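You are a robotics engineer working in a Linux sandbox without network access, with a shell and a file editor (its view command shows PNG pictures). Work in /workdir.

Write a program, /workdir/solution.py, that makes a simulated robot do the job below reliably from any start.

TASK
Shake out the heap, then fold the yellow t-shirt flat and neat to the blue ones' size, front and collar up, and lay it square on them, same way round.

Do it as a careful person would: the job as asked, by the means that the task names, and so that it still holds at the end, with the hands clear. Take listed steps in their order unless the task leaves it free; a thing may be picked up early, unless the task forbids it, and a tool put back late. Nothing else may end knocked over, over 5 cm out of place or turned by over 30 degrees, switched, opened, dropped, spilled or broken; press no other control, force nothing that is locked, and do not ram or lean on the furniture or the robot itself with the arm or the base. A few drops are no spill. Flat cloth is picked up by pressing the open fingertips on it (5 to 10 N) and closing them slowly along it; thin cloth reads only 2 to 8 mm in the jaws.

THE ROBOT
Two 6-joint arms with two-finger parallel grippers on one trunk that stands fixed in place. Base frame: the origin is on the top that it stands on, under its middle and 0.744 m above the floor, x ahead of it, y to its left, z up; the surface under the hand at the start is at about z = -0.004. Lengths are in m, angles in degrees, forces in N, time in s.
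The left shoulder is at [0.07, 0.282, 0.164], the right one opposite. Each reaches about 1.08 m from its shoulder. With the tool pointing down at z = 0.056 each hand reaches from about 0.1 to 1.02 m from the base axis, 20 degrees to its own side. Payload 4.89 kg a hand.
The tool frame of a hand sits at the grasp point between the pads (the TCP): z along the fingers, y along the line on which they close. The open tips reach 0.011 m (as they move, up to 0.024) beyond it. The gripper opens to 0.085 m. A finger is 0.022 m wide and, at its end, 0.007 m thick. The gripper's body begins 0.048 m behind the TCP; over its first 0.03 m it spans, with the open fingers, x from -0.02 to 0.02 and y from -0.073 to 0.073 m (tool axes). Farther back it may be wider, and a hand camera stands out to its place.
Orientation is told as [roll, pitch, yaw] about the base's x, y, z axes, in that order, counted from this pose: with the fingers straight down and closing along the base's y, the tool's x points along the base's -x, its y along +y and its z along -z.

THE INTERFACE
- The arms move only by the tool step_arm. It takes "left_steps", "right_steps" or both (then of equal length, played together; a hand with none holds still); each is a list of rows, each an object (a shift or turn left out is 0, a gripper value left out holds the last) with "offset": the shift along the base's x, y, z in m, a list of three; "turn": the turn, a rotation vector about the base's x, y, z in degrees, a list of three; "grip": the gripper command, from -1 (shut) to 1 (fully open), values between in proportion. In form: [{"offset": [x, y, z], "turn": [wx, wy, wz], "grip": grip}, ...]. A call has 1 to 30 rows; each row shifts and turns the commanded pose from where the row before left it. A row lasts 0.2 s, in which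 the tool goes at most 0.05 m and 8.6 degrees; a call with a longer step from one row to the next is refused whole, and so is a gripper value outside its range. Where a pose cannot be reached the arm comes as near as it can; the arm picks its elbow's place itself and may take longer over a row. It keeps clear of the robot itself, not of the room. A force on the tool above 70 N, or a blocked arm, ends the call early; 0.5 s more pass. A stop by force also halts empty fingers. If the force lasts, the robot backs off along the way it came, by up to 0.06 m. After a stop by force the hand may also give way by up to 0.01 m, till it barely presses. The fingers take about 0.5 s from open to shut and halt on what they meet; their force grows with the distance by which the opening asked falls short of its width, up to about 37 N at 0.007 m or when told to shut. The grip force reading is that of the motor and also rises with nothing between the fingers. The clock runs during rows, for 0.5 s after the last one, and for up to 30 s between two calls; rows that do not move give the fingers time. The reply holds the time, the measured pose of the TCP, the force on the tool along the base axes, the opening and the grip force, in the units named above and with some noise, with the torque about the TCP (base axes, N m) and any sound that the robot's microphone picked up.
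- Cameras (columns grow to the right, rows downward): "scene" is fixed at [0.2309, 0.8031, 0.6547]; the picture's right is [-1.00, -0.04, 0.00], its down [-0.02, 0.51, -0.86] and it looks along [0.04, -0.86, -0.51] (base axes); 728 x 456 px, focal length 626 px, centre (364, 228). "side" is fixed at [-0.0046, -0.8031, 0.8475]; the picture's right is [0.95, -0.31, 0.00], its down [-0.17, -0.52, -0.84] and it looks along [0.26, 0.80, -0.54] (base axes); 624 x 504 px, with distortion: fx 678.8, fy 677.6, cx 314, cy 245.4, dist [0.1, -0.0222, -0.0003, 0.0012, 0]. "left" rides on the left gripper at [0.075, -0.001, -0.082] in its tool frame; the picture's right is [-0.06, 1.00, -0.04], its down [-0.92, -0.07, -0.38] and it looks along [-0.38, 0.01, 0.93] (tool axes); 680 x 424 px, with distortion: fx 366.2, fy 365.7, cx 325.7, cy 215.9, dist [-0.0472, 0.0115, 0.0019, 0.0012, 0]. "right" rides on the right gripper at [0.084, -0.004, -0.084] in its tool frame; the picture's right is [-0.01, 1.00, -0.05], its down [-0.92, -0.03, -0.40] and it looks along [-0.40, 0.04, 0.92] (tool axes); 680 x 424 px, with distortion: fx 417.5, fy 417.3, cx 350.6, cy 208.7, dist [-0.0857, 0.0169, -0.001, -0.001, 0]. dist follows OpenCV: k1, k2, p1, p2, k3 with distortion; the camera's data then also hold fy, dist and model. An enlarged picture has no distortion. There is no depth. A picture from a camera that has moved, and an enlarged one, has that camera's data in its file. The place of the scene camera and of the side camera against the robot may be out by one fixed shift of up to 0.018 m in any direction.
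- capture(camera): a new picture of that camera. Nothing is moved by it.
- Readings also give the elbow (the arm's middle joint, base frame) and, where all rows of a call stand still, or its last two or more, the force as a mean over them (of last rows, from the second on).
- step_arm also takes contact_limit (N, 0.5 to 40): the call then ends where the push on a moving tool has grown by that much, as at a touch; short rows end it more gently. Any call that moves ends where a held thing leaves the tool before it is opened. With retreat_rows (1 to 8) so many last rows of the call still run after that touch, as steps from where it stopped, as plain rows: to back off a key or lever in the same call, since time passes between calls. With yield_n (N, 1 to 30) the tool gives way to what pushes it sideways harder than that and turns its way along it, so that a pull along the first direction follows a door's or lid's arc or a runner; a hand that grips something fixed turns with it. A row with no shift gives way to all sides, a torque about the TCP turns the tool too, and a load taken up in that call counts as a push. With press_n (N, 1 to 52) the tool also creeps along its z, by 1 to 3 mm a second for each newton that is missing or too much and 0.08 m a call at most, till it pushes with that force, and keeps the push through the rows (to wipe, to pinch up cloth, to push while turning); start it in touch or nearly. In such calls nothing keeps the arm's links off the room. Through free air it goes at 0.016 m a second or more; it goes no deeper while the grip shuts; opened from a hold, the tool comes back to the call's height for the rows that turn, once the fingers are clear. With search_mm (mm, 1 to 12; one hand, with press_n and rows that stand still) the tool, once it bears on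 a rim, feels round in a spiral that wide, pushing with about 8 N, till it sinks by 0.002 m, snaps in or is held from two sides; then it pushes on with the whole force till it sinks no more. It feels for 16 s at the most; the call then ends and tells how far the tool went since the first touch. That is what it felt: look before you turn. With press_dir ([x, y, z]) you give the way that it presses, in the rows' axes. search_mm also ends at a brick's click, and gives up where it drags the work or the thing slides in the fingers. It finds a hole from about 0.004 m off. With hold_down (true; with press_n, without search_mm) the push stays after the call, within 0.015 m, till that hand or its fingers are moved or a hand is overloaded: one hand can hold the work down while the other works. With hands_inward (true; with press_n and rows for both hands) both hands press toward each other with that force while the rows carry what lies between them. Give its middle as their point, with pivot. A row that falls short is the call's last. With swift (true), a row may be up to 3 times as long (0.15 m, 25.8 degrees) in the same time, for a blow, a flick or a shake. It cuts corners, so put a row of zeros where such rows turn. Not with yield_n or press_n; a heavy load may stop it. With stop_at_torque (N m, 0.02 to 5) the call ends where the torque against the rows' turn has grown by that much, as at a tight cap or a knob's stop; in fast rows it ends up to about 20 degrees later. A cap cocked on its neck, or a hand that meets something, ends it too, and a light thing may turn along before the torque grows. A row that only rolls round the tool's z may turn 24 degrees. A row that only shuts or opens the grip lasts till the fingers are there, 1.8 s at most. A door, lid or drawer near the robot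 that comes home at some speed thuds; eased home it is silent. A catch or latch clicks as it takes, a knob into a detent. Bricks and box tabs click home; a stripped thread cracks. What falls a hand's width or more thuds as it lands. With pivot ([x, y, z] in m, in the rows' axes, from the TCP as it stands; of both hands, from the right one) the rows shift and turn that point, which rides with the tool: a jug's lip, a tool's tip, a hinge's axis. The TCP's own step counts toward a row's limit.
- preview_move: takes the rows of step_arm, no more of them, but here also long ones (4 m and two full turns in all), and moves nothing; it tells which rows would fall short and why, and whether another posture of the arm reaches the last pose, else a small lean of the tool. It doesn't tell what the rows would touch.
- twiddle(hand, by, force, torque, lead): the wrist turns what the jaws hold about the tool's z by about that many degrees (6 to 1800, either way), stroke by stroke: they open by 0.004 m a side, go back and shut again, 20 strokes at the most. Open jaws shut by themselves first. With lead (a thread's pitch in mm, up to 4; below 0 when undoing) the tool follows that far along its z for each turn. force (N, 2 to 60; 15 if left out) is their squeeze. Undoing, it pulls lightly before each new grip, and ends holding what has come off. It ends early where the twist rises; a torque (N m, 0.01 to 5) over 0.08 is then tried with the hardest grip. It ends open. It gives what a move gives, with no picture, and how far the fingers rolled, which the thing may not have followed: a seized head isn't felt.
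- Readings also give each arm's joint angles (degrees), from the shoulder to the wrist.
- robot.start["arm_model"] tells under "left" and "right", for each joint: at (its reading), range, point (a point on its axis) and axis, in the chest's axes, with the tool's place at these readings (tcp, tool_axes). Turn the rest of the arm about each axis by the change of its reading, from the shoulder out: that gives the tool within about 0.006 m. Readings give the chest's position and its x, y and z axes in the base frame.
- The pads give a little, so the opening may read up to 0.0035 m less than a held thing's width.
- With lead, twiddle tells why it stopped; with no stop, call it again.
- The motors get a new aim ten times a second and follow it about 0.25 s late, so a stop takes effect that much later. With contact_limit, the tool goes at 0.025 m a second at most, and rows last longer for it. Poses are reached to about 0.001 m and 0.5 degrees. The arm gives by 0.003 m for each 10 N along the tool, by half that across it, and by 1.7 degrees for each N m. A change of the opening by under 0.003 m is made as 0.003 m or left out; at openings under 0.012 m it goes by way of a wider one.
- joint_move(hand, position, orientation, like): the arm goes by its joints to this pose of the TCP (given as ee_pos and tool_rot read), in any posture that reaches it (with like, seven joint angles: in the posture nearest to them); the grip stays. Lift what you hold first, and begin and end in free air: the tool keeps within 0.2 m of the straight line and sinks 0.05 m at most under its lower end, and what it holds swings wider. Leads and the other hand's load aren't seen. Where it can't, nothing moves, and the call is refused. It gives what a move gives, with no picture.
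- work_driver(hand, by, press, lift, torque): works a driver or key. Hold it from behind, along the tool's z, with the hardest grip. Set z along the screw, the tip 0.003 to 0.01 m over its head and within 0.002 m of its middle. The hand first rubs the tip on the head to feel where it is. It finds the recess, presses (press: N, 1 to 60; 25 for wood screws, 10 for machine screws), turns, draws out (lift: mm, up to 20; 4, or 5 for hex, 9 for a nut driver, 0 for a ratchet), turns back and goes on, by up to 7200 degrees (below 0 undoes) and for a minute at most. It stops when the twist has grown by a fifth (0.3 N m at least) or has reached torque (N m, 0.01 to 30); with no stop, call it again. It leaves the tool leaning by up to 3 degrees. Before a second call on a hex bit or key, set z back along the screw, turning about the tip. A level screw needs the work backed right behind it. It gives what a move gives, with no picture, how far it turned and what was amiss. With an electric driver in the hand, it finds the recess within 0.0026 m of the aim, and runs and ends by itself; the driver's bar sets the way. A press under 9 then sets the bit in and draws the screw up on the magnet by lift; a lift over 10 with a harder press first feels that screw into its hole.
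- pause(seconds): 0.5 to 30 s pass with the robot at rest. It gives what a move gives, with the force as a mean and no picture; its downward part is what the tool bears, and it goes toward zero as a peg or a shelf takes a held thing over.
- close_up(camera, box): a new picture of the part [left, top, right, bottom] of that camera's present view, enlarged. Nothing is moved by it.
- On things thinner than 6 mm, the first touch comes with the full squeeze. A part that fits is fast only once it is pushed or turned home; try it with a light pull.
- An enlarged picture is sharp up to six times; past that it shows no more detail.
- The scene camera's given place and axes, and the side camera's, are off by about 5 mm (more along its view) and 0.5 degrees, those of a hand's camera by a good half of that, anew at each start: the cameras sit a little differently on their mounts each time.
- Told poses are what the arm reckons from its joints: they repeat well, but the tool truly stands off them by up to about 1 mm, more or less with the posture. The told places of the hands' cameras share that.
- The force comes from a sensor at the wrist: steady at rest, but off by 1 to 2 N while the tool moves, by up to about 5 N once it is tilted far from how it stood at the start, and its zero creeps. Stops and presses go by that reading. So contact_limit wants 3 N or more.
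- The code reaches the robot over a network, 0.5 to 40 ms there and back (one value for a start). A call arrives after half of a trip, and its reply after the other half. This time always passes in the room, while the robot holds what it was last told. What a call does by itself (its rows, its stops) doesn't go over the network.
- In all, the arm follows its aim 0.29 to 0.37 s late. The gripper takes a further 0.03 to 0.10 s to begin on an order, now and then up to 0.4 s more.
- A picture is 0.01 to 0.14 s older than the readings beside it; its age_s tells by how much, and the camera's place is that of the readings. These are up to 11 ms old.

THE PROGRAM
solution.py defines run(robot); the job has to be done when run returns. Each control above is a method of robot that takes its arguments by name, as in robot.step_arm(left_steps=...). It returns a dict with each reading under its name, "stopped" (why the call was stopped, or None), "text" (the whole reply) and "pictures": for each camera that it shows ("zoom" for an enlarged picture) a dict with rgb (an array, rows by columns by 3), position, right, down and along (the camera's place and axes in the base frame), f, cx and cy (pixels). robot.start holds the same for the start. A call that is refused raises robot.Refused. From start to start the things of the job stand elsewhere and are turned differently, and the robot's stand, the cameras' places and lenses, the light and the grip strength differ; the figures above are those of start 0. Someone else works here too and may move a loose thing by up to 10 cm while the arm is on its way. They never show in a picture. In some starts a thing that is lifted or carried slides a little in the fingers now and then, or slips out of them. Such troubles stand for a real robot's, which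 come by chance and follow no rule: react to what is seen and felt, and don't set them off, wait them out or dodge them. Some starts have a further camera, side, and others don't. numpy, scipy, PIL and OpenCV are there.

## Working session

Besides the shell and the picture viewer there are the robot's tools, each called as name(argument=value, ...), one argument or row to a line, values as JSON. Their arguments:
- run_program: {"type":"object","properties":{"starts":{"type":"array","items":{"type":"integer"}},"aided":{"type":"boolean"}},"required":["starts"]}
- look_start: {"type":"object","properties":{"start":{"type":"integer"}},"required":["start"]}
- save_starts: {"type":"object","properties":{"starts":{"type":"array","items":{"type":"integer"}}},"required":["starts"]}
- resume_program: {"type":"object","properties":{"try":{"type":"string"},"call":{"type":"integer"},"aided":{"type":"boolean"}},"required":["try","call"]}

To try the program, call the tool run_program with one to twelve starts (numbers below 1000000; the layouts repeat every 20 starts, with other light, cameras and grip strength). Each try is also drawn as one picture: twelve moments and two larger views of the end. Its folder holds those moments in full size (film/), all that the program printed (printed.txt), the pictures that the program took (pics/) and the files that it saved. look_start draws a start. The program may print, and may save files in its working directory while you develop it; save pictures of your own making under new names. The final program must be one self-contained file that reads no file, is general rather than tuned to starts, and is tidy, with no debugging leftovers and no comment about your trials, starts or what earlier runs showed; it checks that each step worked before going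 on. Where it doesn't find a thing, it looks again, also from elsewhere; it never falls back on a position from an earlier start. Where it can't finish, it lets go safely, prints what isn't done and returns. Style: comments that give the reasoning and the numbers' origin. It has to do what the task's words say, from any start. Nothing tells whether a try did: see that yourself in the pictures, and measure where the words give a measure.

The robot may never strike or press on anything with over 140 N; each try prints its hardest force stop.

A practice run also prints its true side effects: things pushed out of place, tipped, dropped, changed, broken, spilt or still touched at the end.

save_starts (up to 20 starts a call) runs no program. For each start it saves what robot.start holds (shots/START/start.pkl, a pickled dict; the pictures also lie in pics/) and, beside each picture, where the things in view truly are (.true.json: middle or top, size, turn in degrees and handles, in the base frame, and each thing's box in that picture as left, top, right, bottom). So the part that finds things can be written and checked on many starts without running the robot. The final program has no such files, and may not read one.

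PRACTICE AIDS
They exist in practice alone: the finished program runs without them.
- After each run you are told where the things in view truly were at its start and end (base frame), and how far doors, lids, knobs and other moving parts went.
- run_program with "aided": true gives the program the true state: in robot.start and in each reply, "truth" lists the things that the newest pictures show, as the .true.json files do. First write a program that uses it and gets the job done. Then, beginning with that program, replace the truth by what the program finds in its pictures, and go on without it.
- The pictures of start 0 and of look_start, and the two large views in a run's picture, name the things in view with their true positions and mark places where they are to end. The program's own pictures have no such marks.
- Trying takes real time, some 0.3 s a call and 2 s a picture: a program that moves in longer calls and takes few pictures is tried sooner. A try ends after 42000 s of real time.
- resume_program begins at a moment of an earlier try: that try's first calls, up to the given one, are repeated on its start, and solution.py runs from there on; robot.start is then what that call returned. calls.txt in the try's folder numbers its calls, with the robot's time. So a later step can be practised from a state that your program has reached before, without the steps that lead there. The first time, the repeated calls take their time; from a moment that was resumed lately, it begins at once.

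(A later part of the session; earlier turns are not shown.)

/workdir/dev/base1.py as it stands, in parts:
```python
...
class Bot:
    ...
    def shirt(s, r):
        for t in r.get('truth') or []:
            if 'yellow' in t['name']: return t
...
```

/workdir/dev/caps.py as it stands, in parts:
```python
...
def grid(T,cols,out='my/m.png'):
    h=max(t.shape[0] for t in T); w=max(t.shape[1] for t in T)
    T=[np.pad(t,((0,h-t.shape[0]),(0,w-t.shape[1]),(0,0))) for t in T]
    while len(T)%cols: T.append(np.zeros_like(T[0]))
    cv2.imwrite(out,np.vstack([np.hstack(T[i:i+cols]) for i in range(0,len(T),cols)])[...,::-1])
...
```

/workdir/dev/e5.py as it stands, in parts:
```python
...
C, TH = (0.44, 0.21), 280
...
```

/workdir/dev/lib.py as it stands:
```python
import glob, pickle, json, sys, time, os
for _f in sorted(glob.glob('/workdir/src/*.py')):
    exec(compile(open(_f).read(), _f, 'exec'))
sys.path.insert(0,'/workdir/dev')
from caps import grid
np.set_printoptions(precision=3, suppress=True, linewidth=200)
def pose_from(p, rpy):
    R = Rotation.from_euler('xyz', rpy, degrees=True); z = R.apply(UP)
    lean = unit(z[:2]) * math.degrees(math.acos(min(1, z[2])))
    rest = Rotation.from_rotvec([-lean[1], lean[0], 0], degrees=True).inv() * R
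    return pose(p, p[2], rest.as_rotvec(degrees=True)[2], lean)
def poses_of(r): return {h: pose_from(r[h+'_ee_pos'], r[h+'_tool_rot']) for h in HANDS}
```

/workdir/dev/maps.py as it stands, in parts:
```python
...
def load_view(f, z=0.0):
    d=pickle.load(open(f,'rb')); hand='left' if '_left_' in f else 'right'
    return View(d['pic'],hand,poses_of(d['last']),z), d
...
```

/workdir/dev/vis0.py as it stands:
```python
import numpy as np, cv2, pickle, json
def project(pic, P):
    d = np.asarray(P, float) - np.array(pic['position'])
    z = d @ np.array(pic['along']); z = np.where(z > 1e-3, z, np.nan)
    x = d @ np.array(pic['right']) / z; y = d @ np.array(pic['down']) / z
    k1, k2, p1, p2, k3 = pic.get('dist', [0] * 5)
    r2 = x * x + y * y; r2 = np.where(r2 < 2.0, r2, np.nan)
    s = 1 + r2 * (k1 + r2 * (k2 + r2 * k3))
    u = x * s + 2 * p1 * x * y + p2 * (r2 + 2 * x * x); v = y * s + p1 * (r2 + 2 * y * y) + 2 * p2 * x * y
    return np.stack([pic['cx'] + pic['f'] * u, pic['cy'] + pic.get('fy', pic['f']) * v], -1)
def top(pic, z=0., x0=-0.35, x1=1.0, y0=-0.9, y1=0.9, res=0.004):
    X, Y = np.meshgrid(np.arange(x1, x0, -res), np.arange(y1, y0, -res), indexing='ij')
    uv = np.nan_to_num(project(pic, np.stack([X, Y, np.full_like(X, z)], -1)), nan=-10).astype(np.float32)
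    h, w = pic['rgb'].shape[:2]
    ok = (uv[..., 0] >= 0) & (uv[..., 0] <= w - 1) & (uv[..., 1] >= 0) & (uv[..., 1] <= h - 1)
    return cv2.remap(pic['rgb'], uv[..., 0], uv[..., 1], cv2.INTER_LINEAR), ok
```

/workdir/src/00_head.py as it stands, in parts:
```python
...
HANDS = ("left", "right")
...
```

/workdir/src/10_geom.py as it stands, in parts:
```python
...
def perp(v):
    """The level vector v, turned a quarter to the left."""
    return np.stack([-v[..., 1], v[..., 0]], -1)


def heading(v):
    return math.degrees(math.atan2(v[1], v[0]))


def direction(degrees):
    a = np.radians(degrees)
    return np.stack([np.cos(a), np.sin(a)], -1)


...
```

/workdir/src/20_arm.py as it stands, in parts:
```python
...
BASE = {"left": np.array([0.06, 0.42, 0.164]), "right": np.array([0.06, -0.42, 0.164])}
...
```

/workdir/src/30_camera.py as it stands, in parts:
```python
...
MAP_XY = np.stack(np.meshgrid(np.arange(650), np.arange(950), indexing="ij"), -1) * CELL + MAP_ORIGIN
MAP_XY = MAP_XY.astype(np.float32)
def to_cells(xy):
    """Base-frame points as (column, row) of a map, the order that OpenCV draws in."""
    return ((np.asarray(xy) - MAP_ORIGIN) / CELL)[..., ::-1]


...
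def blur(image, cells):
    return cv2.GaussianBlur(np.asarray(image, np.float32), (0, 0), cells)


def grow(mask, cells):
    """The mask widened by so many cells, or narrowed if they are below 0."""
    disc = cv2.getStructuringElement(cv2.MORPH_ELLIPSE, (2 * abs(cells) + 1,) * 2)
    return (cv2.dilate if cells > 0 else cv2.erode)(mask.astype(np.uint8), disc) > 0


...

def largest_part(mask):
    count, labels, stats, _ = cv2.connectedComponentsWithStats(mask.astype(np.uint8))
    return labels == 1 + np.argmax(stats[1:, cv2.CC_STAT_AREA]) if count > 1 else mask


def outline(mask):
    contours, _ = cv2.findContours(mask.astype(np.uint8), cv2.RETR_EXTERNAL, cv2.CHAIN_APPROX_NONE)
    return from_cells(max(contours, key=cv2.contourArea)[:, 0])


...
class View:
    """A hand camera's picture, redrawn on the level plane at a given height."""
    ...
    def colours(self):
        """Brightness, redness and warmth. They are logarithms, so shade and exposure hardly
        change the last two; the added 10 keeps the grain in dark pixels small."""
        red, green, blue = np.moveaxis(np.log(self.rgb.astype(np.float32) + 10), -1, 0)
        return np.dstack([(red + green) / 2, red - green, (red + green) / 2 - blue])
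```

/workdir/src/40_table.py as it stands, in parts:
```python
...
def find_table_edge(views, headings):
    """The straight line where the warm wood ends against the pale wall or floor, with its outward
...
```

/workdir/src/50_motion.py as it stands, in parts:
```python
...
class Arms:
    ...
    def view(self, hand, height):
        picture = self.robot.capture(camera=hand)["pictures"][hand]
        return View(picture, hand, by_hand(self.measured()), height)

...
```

View /workdir/my/m.png

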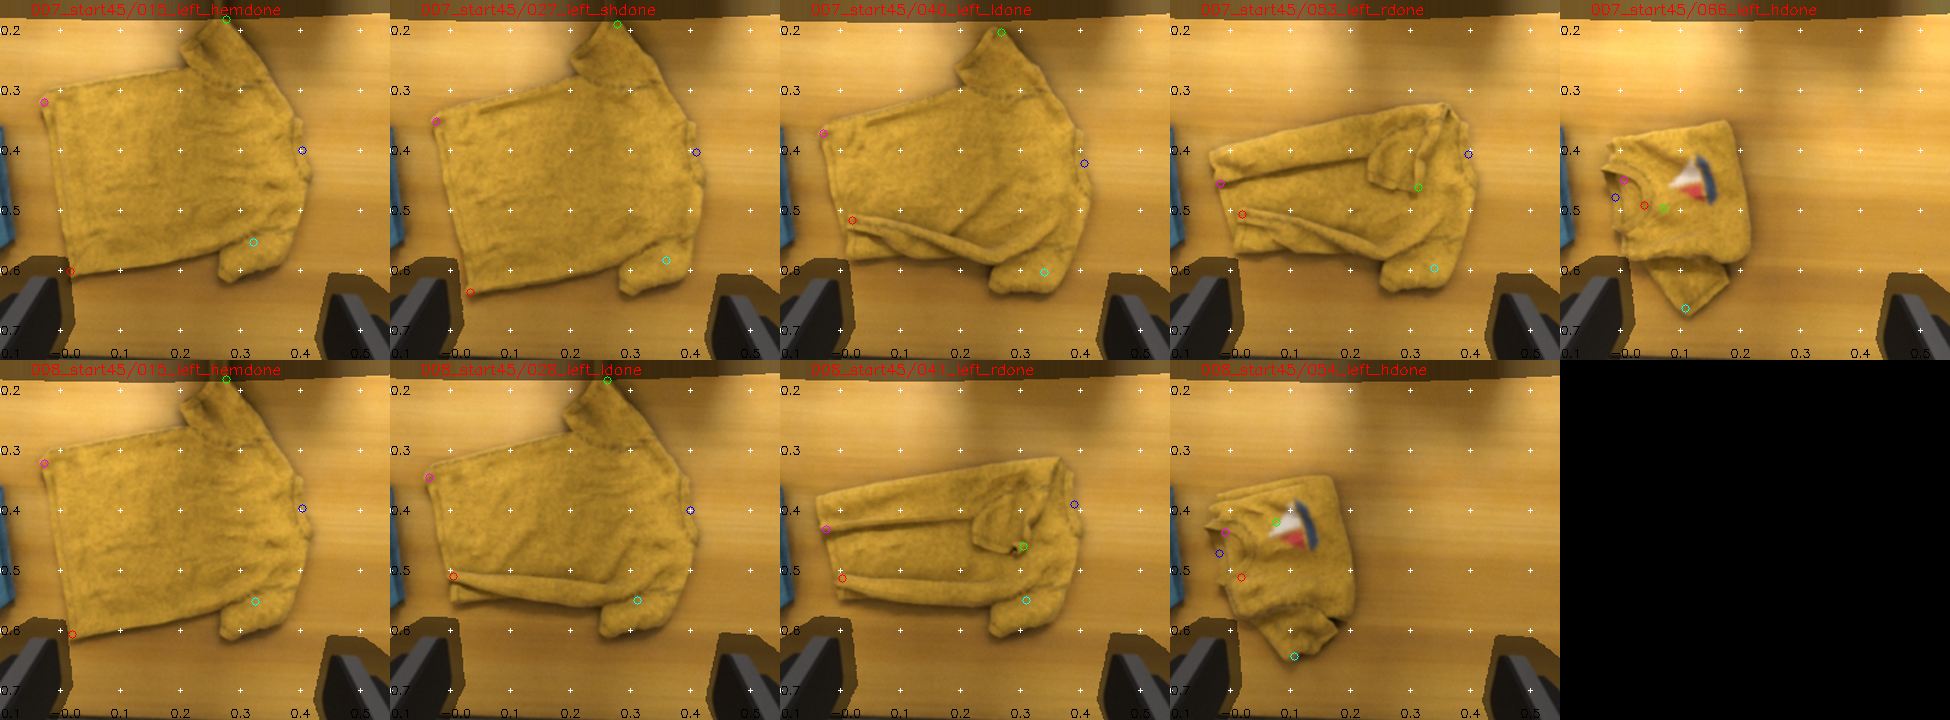

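```bash
cd /workdir && R=runs/008_start45; python3 dev/caps.py 4 490 $R/cap*_rshut.pkl $R/cap*{left,right}_rover.pkl $R/cap*_hshut.pkl $R/cap*{left,right}_hover.pkl $R/cap*side_hemhang.pkl runs/007_start45/cap*side_shhang.pkl $R/cap*side_end.pkl $R/cap*scene_end.pkl; head -3 $R/calls.txt; sed -n 70,73p $R/calls.txt; tail -2 $R/calls.txt
```

```text
1 2.1 s step_arm
2 2.1 s capture
3 2.1 s capture
70 89.6 s step_arm
71 91.7 s step_arm
72 91.7 s capture
73 94.4 s step_arm
112 132.8 s capture
113 132.8 s capture
```

View /workdir/my/m.png

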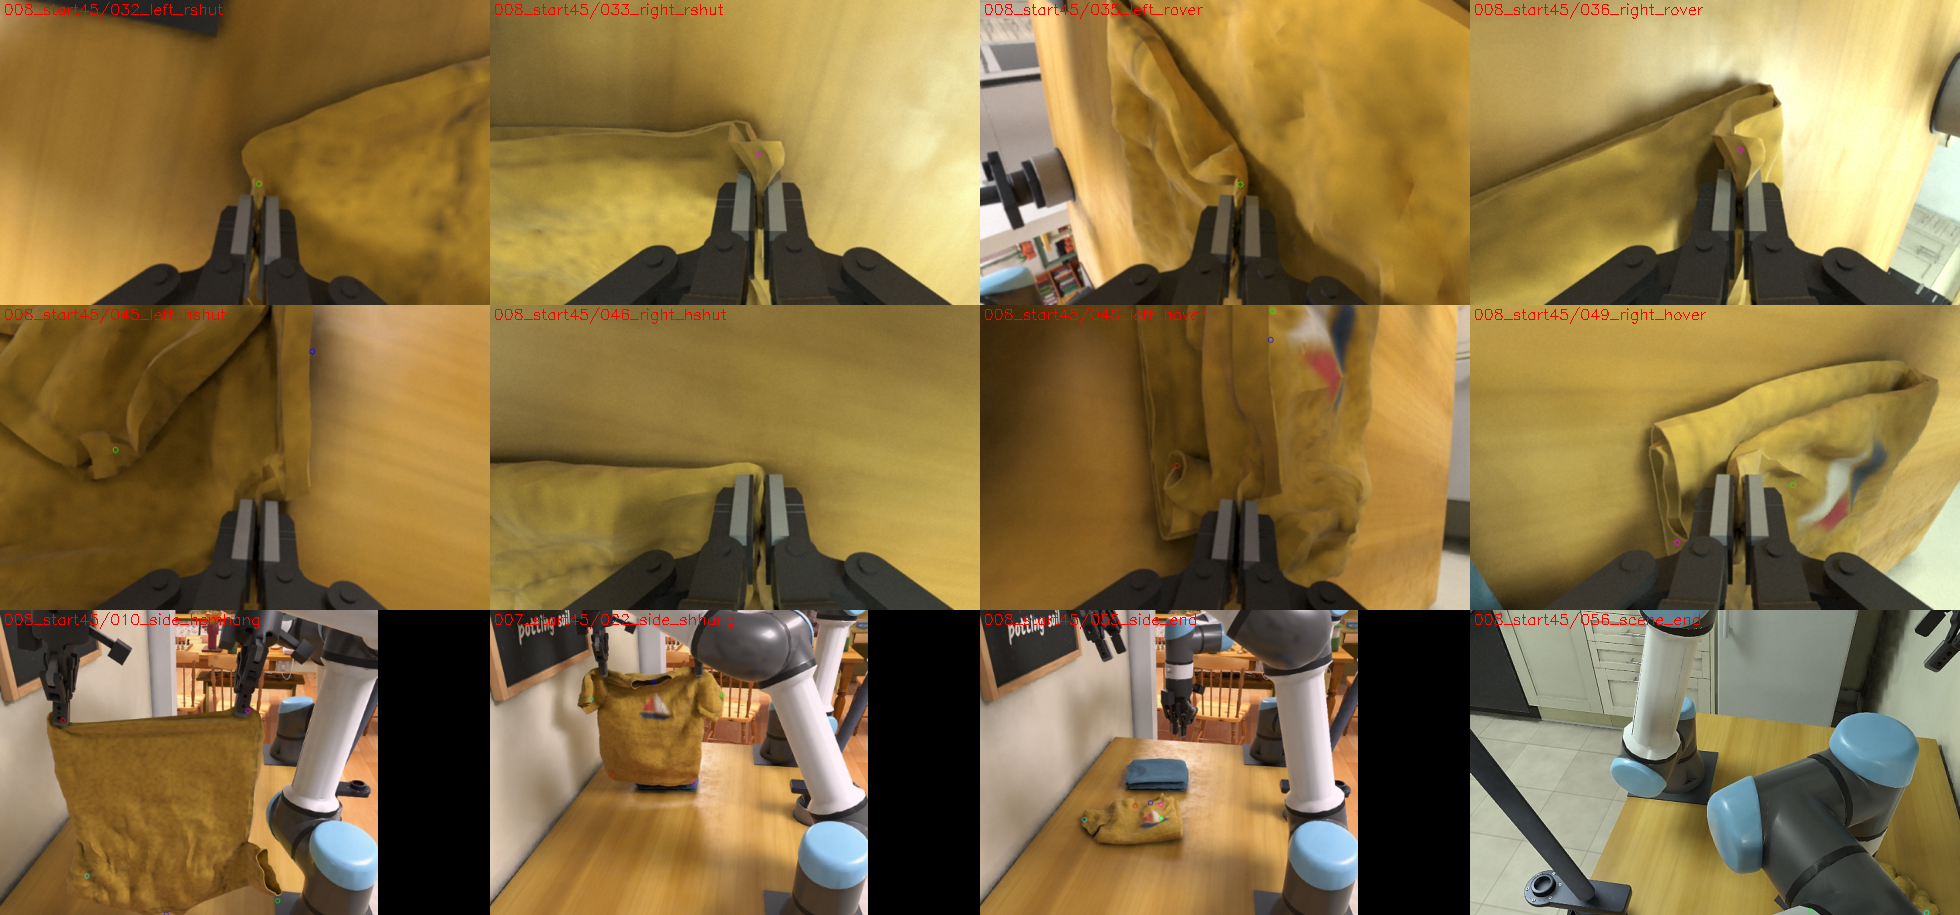

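```bash
cd /workdir && cat > src/42_pile.py <<'EOF'

# ---------------------------------------------------------------------------- the pile
# A folded shirt as seen from above: its middle, the direction toward its collar, and its size.
Parcel = collections.namedtuple("Parcel", "middle up length width")
PILE_HEIGHT = 0.04


def fit_parcel(mask, up=None):
    """The rectangle round a folded shirt. Unless up tells roughly where its collar is, that is
    the side with the neck's notch and the sloping shoulders."""
    rim = outline(mask)
    turns = direction(np.arange(0, 90, 0.5))
    spans = [np.percentile(rim @ axes.T, [4, 96], axis=0) for axes in (turns, perp(turns))]
    best = np.argmin(np.diff(spans[0], axis=0) * np.diff(spans[1], axis=0))
    sides = [turns[best], perp(turns[best]), -turns[best], -perp(turns[best])]
    middle = spans[0][:, best].mean() * sides[0] + spans[1][:, best].mean() * sides[1]
    sizes = [np.ptp(span[:, best]) for span in spans] * 2

    def collar_likeness(i):
        along, across = (rim - middle) @ sides[i], (rim - middle) @ perp(sides[i]) / sizes[i - 1]
        reach = [along[np.abs(across - at) < 0.05].max(initial=0) for at in (-0.4, -0.25, 0, 0.25, 0.4)]
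        return np.dot(reach, [-0.5, 1, -1, 1, -0.5]) + 0.3 * sizes[i]

    i = max(range(4), key=collar_likeness if up is None else lambda k: sides[k] @ up)
    return Parcel(middle, sides[i], sizes[i], sizes[i - 1])


def corners_of(parcel, extra=0.0):
    signs = np.array([[1, 1], [1, -1], [-1, -1], [-1, 1]])
    return parcel.middle + signs * [parcel.length / 2 + extra, parcel.width / 2 + extra] @ [parcel.up, perp(parcel.up)]


def blue_cloth(view):
    """Blue cloth reflects far less red than green; the wood, walls and floors don't."""
    return (blur(view.colours()[..., 1], 1.0) < -0.2) & view.seen

EOF
cat > dev/t8.py <<'EOF'
exec(open('/workdir/dev/maps.py').read().split("if __name__")[0])
T=[]
for r in sorted(glob.glob('runs/00[56]*')):
    f=sorted(glob.glob(r+'/cap*right_survey.pkl'))[0]
    v,d=load_view(f,0.028); m=largest_part(grow(grow(blue_cloth(v),-4),4)); P=fit_parcel(m)
    bl=sorted([t for t in d['truth'] if 'blue' in t['name']],key=lambda t:-t['top_z'])
    print(r,P.middle,round(heading(P.up),1),round(P.length,3),round(P.width,3),[(np.array(b['centre'][:2])-P.middle)@np.array([P.up,perp(P.up)]).T for b in bl])
    im=v.rgb.copy(); im[m&~grow(m,-1)]=(255,0,0); cv2.polylines(im,[to_cells(corners_of(P)).round().astype(np.int32)],True,(255,255,255))
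    cv2.line(im,*[tuple(to_cells(p).astype(int).tolist()) for p in (P.middle,P.middle+0.06*P.up)],(255,255,255))
    c,rr=to_cells(P.middle).astype(int); T.append(cv2.resize(im[rr-80:rr+80,c-80:c+80],None,fx=1.5,fy=1.5))
grid(T,8)
EOF
python3 dev/t8.py
```

```text
runs/005_start0 [ 0.303 -0.328] -14.0 0.206 0.179 []
runs/005_start13 [ 0.326 -0.258] -20.0 0.207 0.177 []
runs/005_start15 [ 0.431 -0.261] 59.5 0.205 0.175 []
runs/005_start17 [ 0.322 -0.338] -21.0 0.21 0.183 []
runs/005_start19 [ 0.242 -0.188] -15.0 0.199 0.175 []
runs/005_start25 [ 0.473 -0.172] 7.5 0.21 0.176 [array([0.003, 0.001])]
runs/005_start33 [ 0.326 -0.262] -20.0 0.209 0.181 []
runs/005_start35 [ 0.429 -0.266] 59.0 0.209 0.177 []
runs/005_start45 [ 0.464 -0.17 ] 6.0 0.214 0.18 [array([ 0.012, -0.002])]
runs/005_start5 [ 0.469 -0.165] 7.0 0.215 0.179 [array([ 0.006, -0.006])]
runs/005_start53 [ 0.322 -0.261] -20.0 0.209 0.18 []
runs/005_start6 [ 0.384 -0.256] 39.0 0.21 0.178 []
runs/006_start1 [ 0.369 -0.075] 55.0 0.175 0.206 []
runs/006_start10 [ 0.358 -0.431] -22.5 0.213 0.181 []
runs/006_start11 [ 0.538 -0.217] -16.0 0.21 0.174 []
runs/006_start12 [ 0.439 -0.25 ] -23.0 0.211 0.175 []
runs/006_start14 [ 0.324 -0.216] 91.0 0.196 0.166 []
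runs/006_start16 [ 0.201 -0.207] -97.5 0.211 0.179 []
runs/006_start2 [ 0.466 -0.366] -32.5 0.211 0.176 []
runs/006_start3 [ 0.404 -0.35 ] 4.0 0.207 0.175 []
runs/006_start4 [ 0.287 -0.274] 13.0 0.205 0.172 []
runs/006_start7 [ 0.365 -0.416] -10.5 0.21 0.179 []
runs/006_start8 [ 0.44  -0.322] 56.5 0.206 0.172 []
runs/006_start9 [ 0.398 -0.252] 14.0 0.21 0.174 []
```

View /workdir/my/m.png

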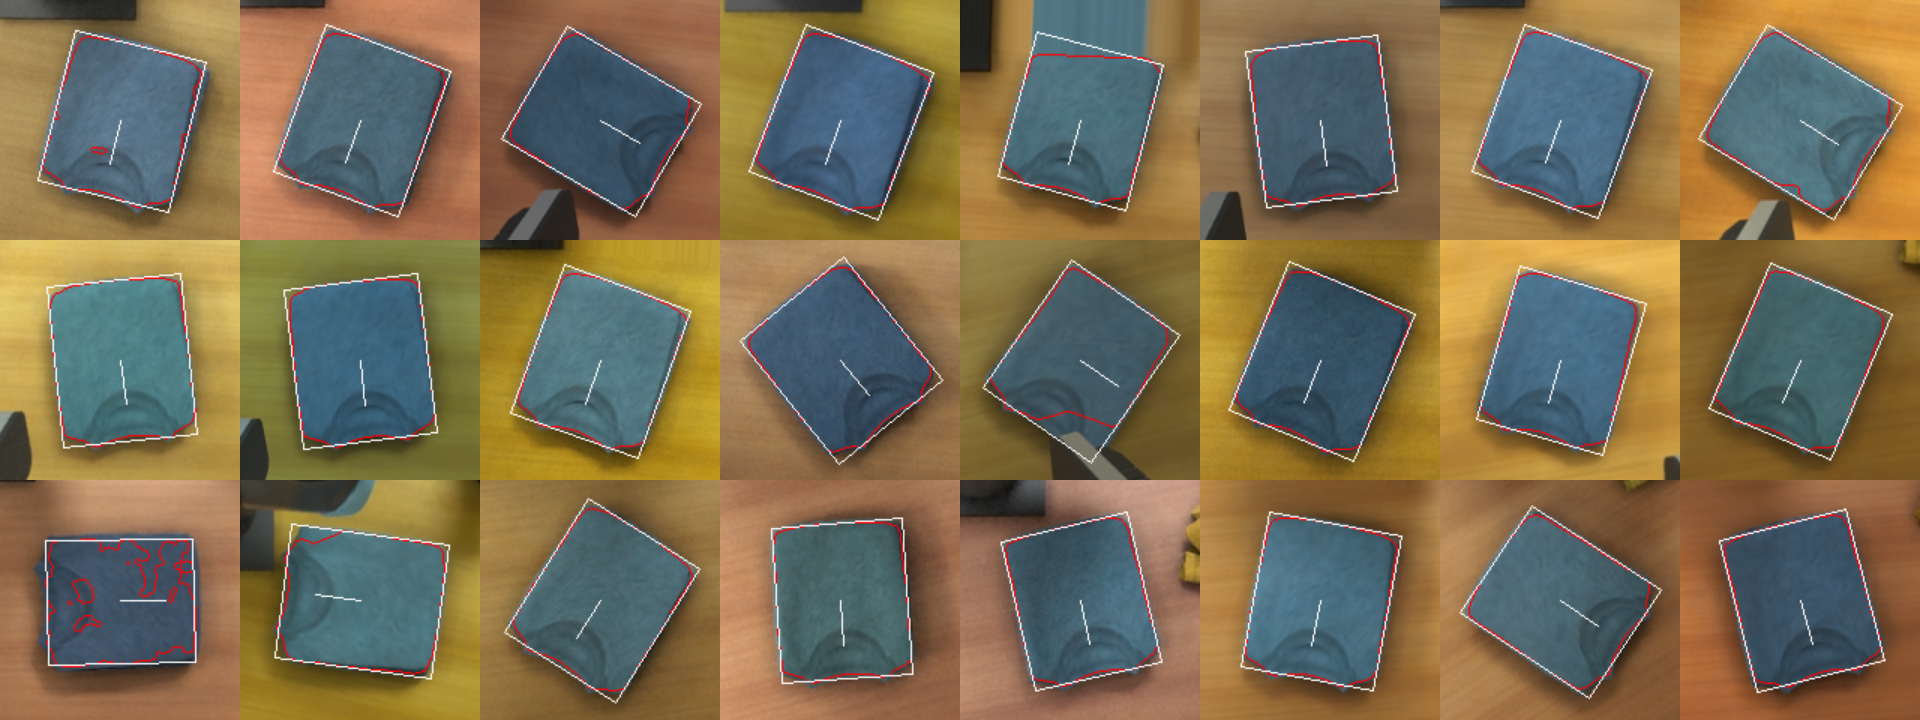

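```bash
cd /workdir && F=""; for s in 1 8 4 16; do F="$F runs/006_start$s/cap_002_left_survey.pkl runs/006_start$s/cap_009_right_survey.pkl runs/006_start$s/cap_005_left_survey.pkl"; done; python3 dev/maps.py 3 0.6 -0.2,0.85,-0.7,0.94 $F
```

```text
(no output)
```

View /workdir/my/m.png

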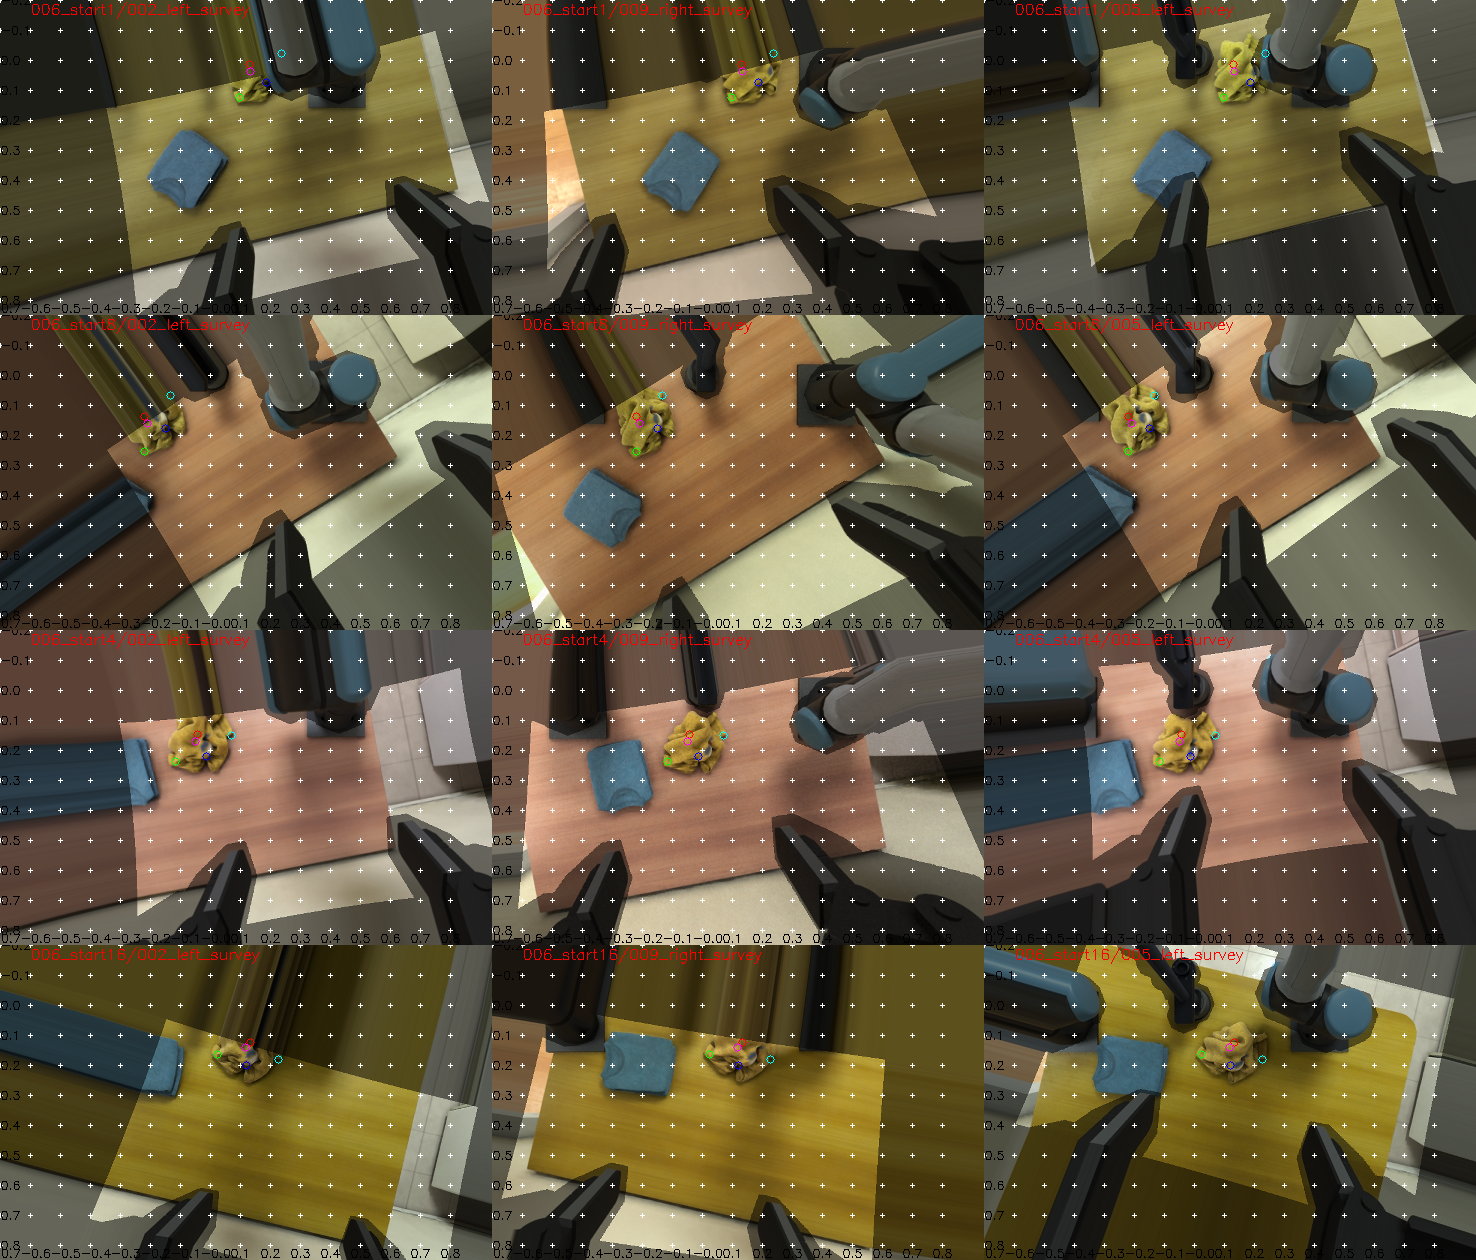

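```bash
cd /workdir && cat >> dev/lib.py <<'EOF'
WALLS=[(-10,.709),(14,.621),(7.5,.741),(14.5,.669),(11,.629),(-2.5,.739),(-5.5,.703),(4,.729),(32,.563),(4.5,.703),(-2,.725),(9,.737),(8,.707),(-4.5,.739),(0,.663),(-8,.715),(-12.5,.663),(-10,.721),(3,.711),(-5,.651)]
import re
def start_of(f): return int(re.search(r'start(\d+)',f)[1])
def load_view(f, z=0.0):
    d=pickle.load(open(f,'rb')); hand='left' if '_left_' in f else 'right'
    return View(d['pic'],hand,poses_of(d['last']),z), d
def crop(im, box=(0.05,0.75,-0.2,0.6)):
    (c0,r0),(c1,r1)=np.round(to_cells([[box[0],box[2]],[box[1],box[3]]])).astype(int); return im[r0:r1,c0:c1]
def gray(a,lo,hi): return np.repeat((np.clip((a-lo)/(hi-lo),0,1)*255).astype(np.uint8)[...,None],3,-1)
EOF
cat > dev/t9.py <<'EOF'
exec(open('/workdir/dev/lib.py').read())
T=[]
for f in ['runs/005_start5/*right_lay1','runs/005_start17/*left_lay1','runs/005_start45/*right_lay1','runs/005_start53/*left_lay2','runs/006_start1/*005_left_survey']:
    f=glob.glob(f+'.pkl')[0]; v,d=load_view(f); C=v.colours(); n=direction(WALLS[start_of(f)%20][0]); g=perp(n)
    def along(a): 
        gx,gy=np.gradient(a); return gx*g[0]+gy*g[1]
    L=blur(C[...,0],0.8); e=along(L); e=e-blur(e,3); E=blur(np.abs(e),2.5)
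    G=np.hypot(*np.gradient(L))
    med=np.median(crop(C)[crop(v.seen)],0)
    T+=[crop(x) for x in (v.rgb,gray(blur(C[...,1],1)-med[1],-.12,.12),gray(blur(C[...,2],1)-med[2],-.3,.3),gray(E,0,0.008),gray(G,0,0.06))]
grid(T,5)
im=cv2.imread('my/m.png'); cv2.imwrite('my/m.png',cv2.resize(im,None,fx=.9,fy=.9,interpolation=cv2.INTER_AREA))
EOF
python3 dev/t9.py
```

```text
(no output)
```

View /workdir/my/m.png

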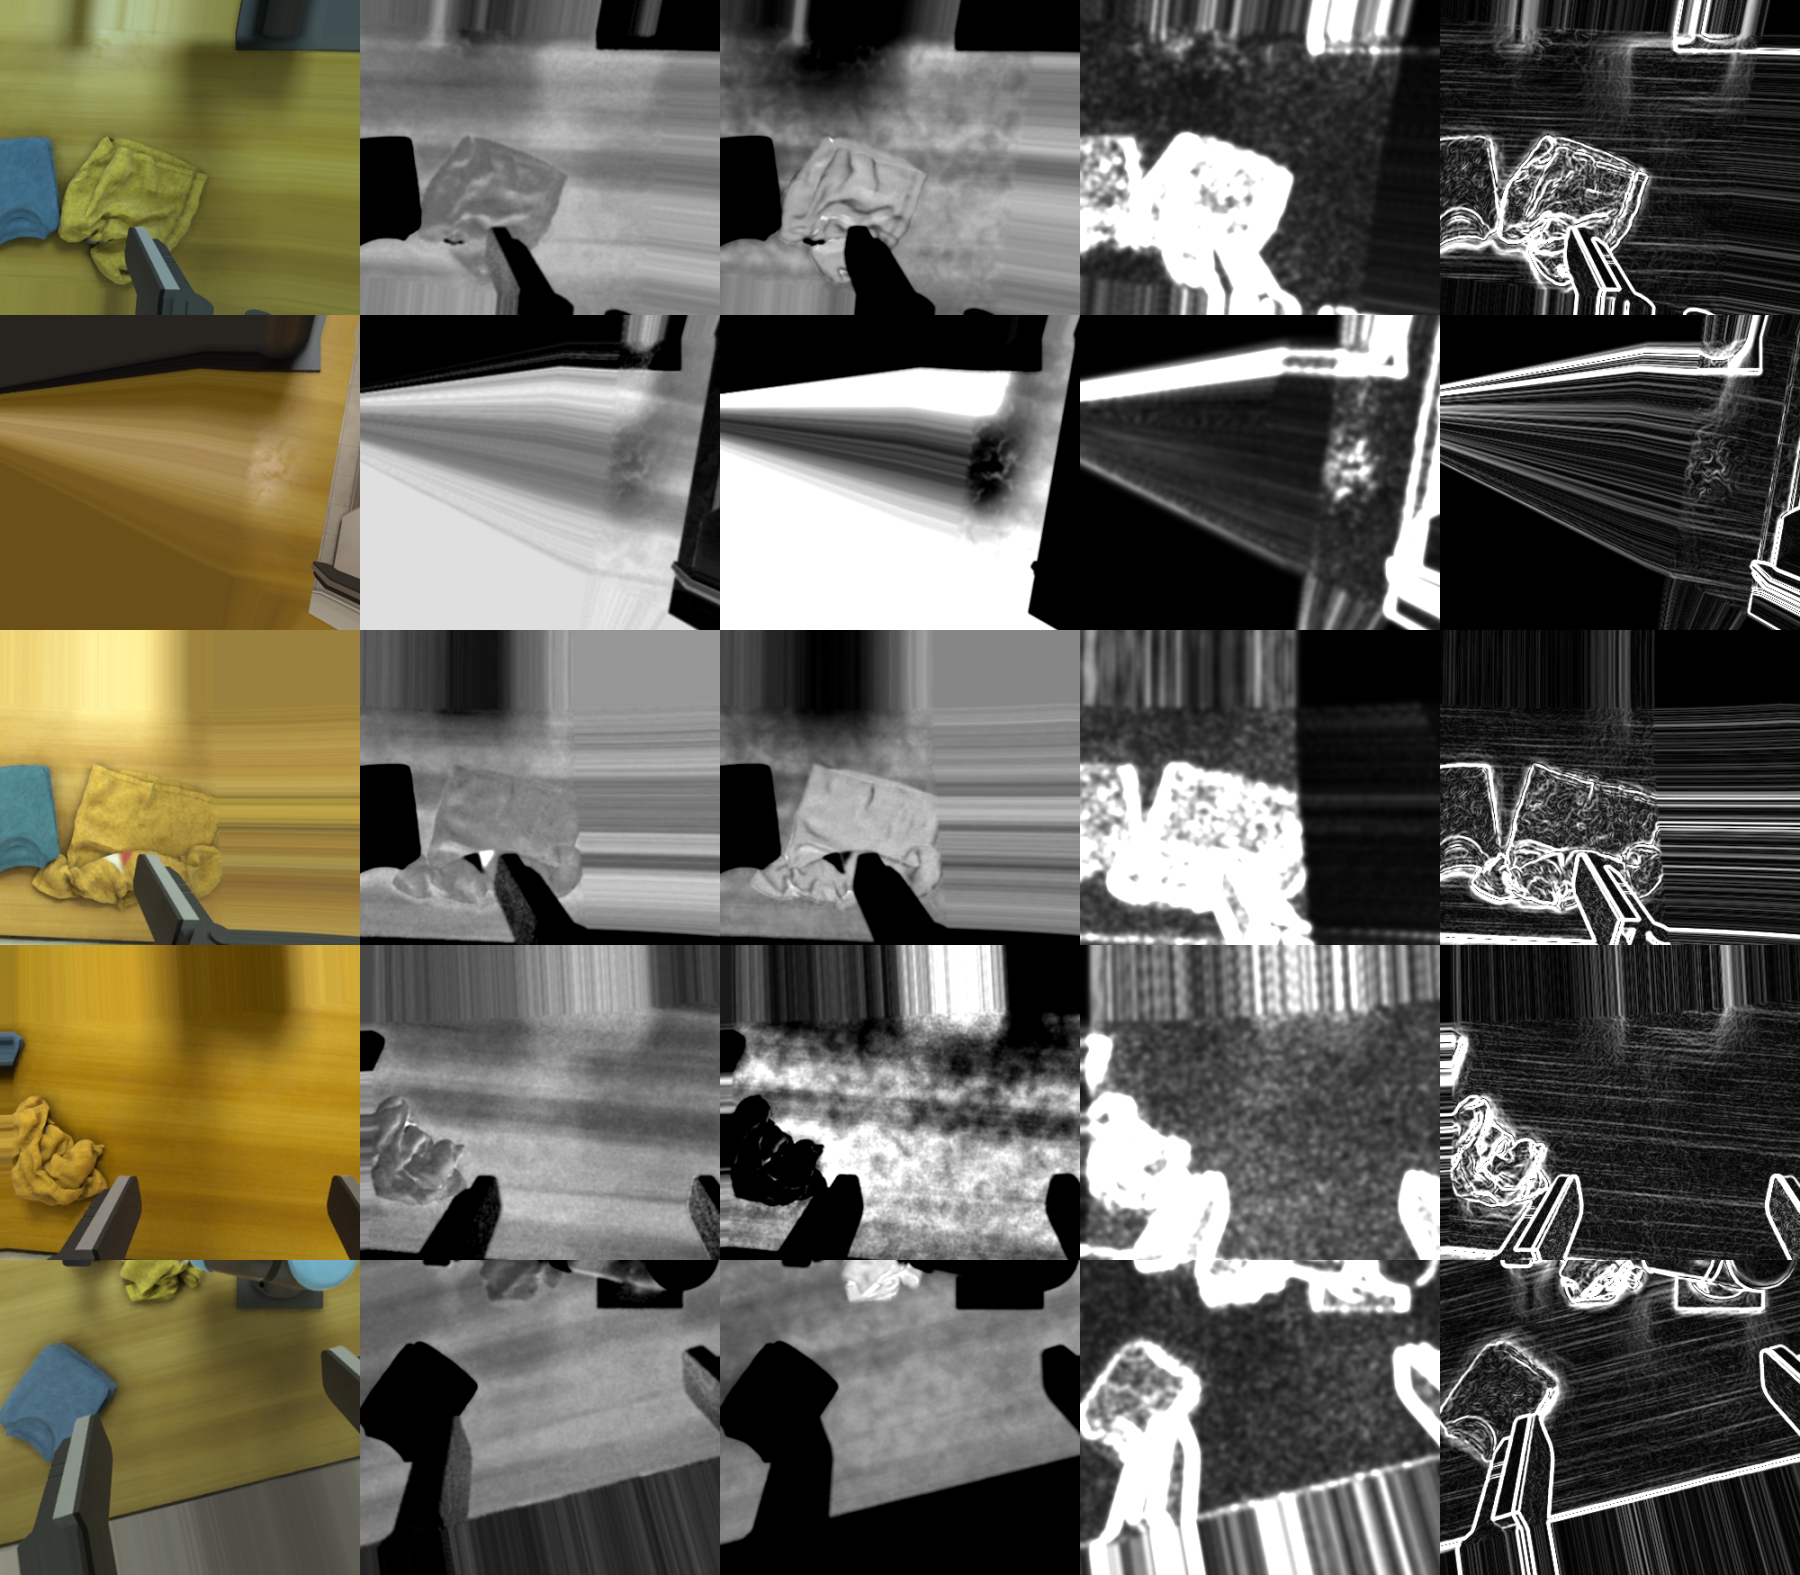

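```bash
cd /workdir && cat > src/44_shirt.py <<'EOF'

# ---------------------------------------------------------------------------- finding the shirt

def local_mean(values, mask, cells):
    """Round each cell, the mean of the values that lie in the mask."""
    return (blur(values * mask, cells) + 1e-4 * values[mask].mean()) / (blur(mask, cells) + 1e-4)


def find_shirt(view, table, grain):
    """The mask of the shirt within the part of the table that is in sight, or None.

    The wood may have the shirt's own colour, but it is smooth along its grain, and cloth is not.
    That gives a rough mask; colour and the sharpest edge nearby then settle its rim."""
    colours = blur(view.colours(), 0.8)
    light = colours[..., 0]
    slope = np.dstack(np.gradient(light)) @ np.float32(grain)
    inner = grow(table, -4)
    if inner.sum() < 5000:
        return None
    roughness = local_mean(np.abs(slope - local_mean(slope, inner, 3)), inner, 2.5)
    calm = np.percentile(roughness[inner], 20)
    rough = (roughness > 1.9 * calm + 0.0005) & table
    rough = grow(grow(filled(grow(grow(rough, 2), -2) | (table & ~inner & grow(rough, 4))), -5), 5) & table
    # Glare is rough too, but it lacks the shirt's hard edges and is paler than the wood.
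    count, labels = cv2.connectedComponents(rough.astype(np.uint8))
    hard = np.bincount(labels[rough & (roughness > 6 * calm)], minlength=count)
    rough = (labels == hard.argmax()) & rough
    core, ring = grow(rough, -9), grow(rough, 16) & ~grow(rough, 1) & inner
    if core.sum() < 500 or ring.sum() < 500:
        return None

    # The mix of redness and warmth that best tells cloth (1) from wood (0), whatever the shade.
    groups = [colours[core], colours[ring]]
    groups = [g[np.abs(g[:, 2] - np.median(g[:, 2])) < 0.3] for g in groups]
    scatter = sum(np.cov(g.T) for g in groups)
    hues = np.c_[-scatter[0, 1:] / scatter[0, 0], np.eye(2)]
    step = groups[0].mean(0) - groups[1].mean(0)
    mix = np.linalg.solve(hues @ scatter @ hues.T, hues @ step) @ hues
    score = (colours - groups[1].mean(0)) @ (mix / (mix @ step))
    doubt = max(0.0, 3.2 * math.sqrt(mix @ scatter @ mix / 2) / abs(mix @ step) - 0.45)

    marks = np.zeros(light.shape, np.int32)
    marks[(score < 0.4 - doubt) | ~grow(rough, 3)] = 1
    marks[grow(rough, 3 if doubt else 25) & (score > 0.6 + doubt)] = 2
    if doubt:
        marks[core] = 2
    marks[~table] = 1
    relief = np.dstack([60 * light - 110, 80 + 70 * score / (1 + 4 * doubt), 0 * light])
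    shirt = cv2.watershed(np.clip(relief, 0, 255).astype(np.uint8), marks) == 2
    printed = (colours[..., 2] < groups[0][:, 2].mean() - 0.5) & (colours[..., 2] < groups[1][:, 2].mean() - 0.3)
    return largest_part(grow(grow(filled(shirt | (printed & rough)), -2), 2))

EOF
python3 - <<'EOF'
p='/workdir/src/30_camera.py'; s=open(p).read()
s=s.replace("def largest_part","""def filled(mask):
    contours, _ = cv2.findContours(mask.astype(np.uint8), cv2.RETR_EXTERNAL, cv2.CHAIN_APPROX_SIMPLE)
    return cv2.drawContours(np.zeros(mask.shape, np.uint8), contours, -1, 1, cv2.FILLED) > 0


def largest_part""")
open(p,'w').write(s)
p='/workdir/src/42_pile.py'; s=open(p).read()
i=s.index("def blue_cloth")
s=s[:i]+'''def find_pile(view, table):
    """The mask of the blue pile, or None. Seen from the wood's colour, blue lies beyond grey."""
    hue = blur(view.colours()[..., 1:], 0.8) @ np.float32([1.0, 0.5])
    table = table & view.seen
    core = largest_part(grow((hue < -0.13) & table, -8))
    if core.sum() < 1000:
        return None
    rim_hue = 0.65 * np.median(hue[core]) + 0.35 * np.median(hue[table])
    return filled(largest_part(grow(grow((hue < rim_hue) & table & grow(core, 20), -1), 1)))

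'''
open(p,'w').write(s)
EOF
cat >> dev/lib.py <<'EOF'
def table_of(f,v):
    a,dist=WALLS[start_of(f)%20]; n=direction(a)
    t=(MAP_XY@n<dist-0.012)&(MAP_XY[...,0]>-0.06)&(MAP_XY[...,1]>-0.55)&(np.linalg.norm(MAP_XY,axis=-1)>0.07)
    for h in HANDS: t&=np.abs(MAP_XY-BASE[h][:2]).max(-1)>0.108
    e=find_table_edge([v],[a+90])
    if e[2]>0.05: t&=MAP_XY@e[0]<e[1]-0.012
    return t&v.seen,perp(n)
def shirt_of(f,z=0.0):
    v,d=load_view(f,z); t,g=table_of(f,v); p=find_pile(v,t)
    if p is not None: t&=~grow(p,3)
    return v,d,find_shirt(v,t,g),p
EOF
cat > dev/t9.py <<'EOF'
exec(open('/workdir/dev/lib.py').read())
T=[]; R=int(sys.argv[2]); sc=float(sys.argv[3])
for f in sys.argv[4:]:
    t=time.time(); v,d,m,p=shirt_of(f)
    im=v.rgb.copy()
    if m is None: print(f,None); continue
    c,r=np.clip(to_cells(MAP_XY[m].mean(0)).astype(int),R,None)
    im=cv2.resize(im[r-R:r+R,c-R:c+R],None,fx=sc,fy=sc,interpolation=cv2.INTER_CUBIC)
    o=((to_cells(outline(m))-[c-R,r-R]+.5)*sc-.5).round().astype(np.int32)
    for q in o[::2]: cv2.circle(im,tuple(q.tolist()),0,(255,0,255))
    cv2.putText(im,re.sub(r'.*start|\.pkl|cap_','',f),(2,12),0,0.4,(255,255,255)); T.append(im)
print(time.time()-t)
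grid(T,int(sys.argv[1]))
EOF
python3 dev/t9.py 6 130 1.25 runs/005_start{5,45,53,25,33,0}/cap*{left_lay1,right_lay1,right_line,left_lay2}.pkl runs/005_start17/*top.pkl runs/006_start{1,16,12,4}/cap_005*
```

```text
0.24004054069519043
```

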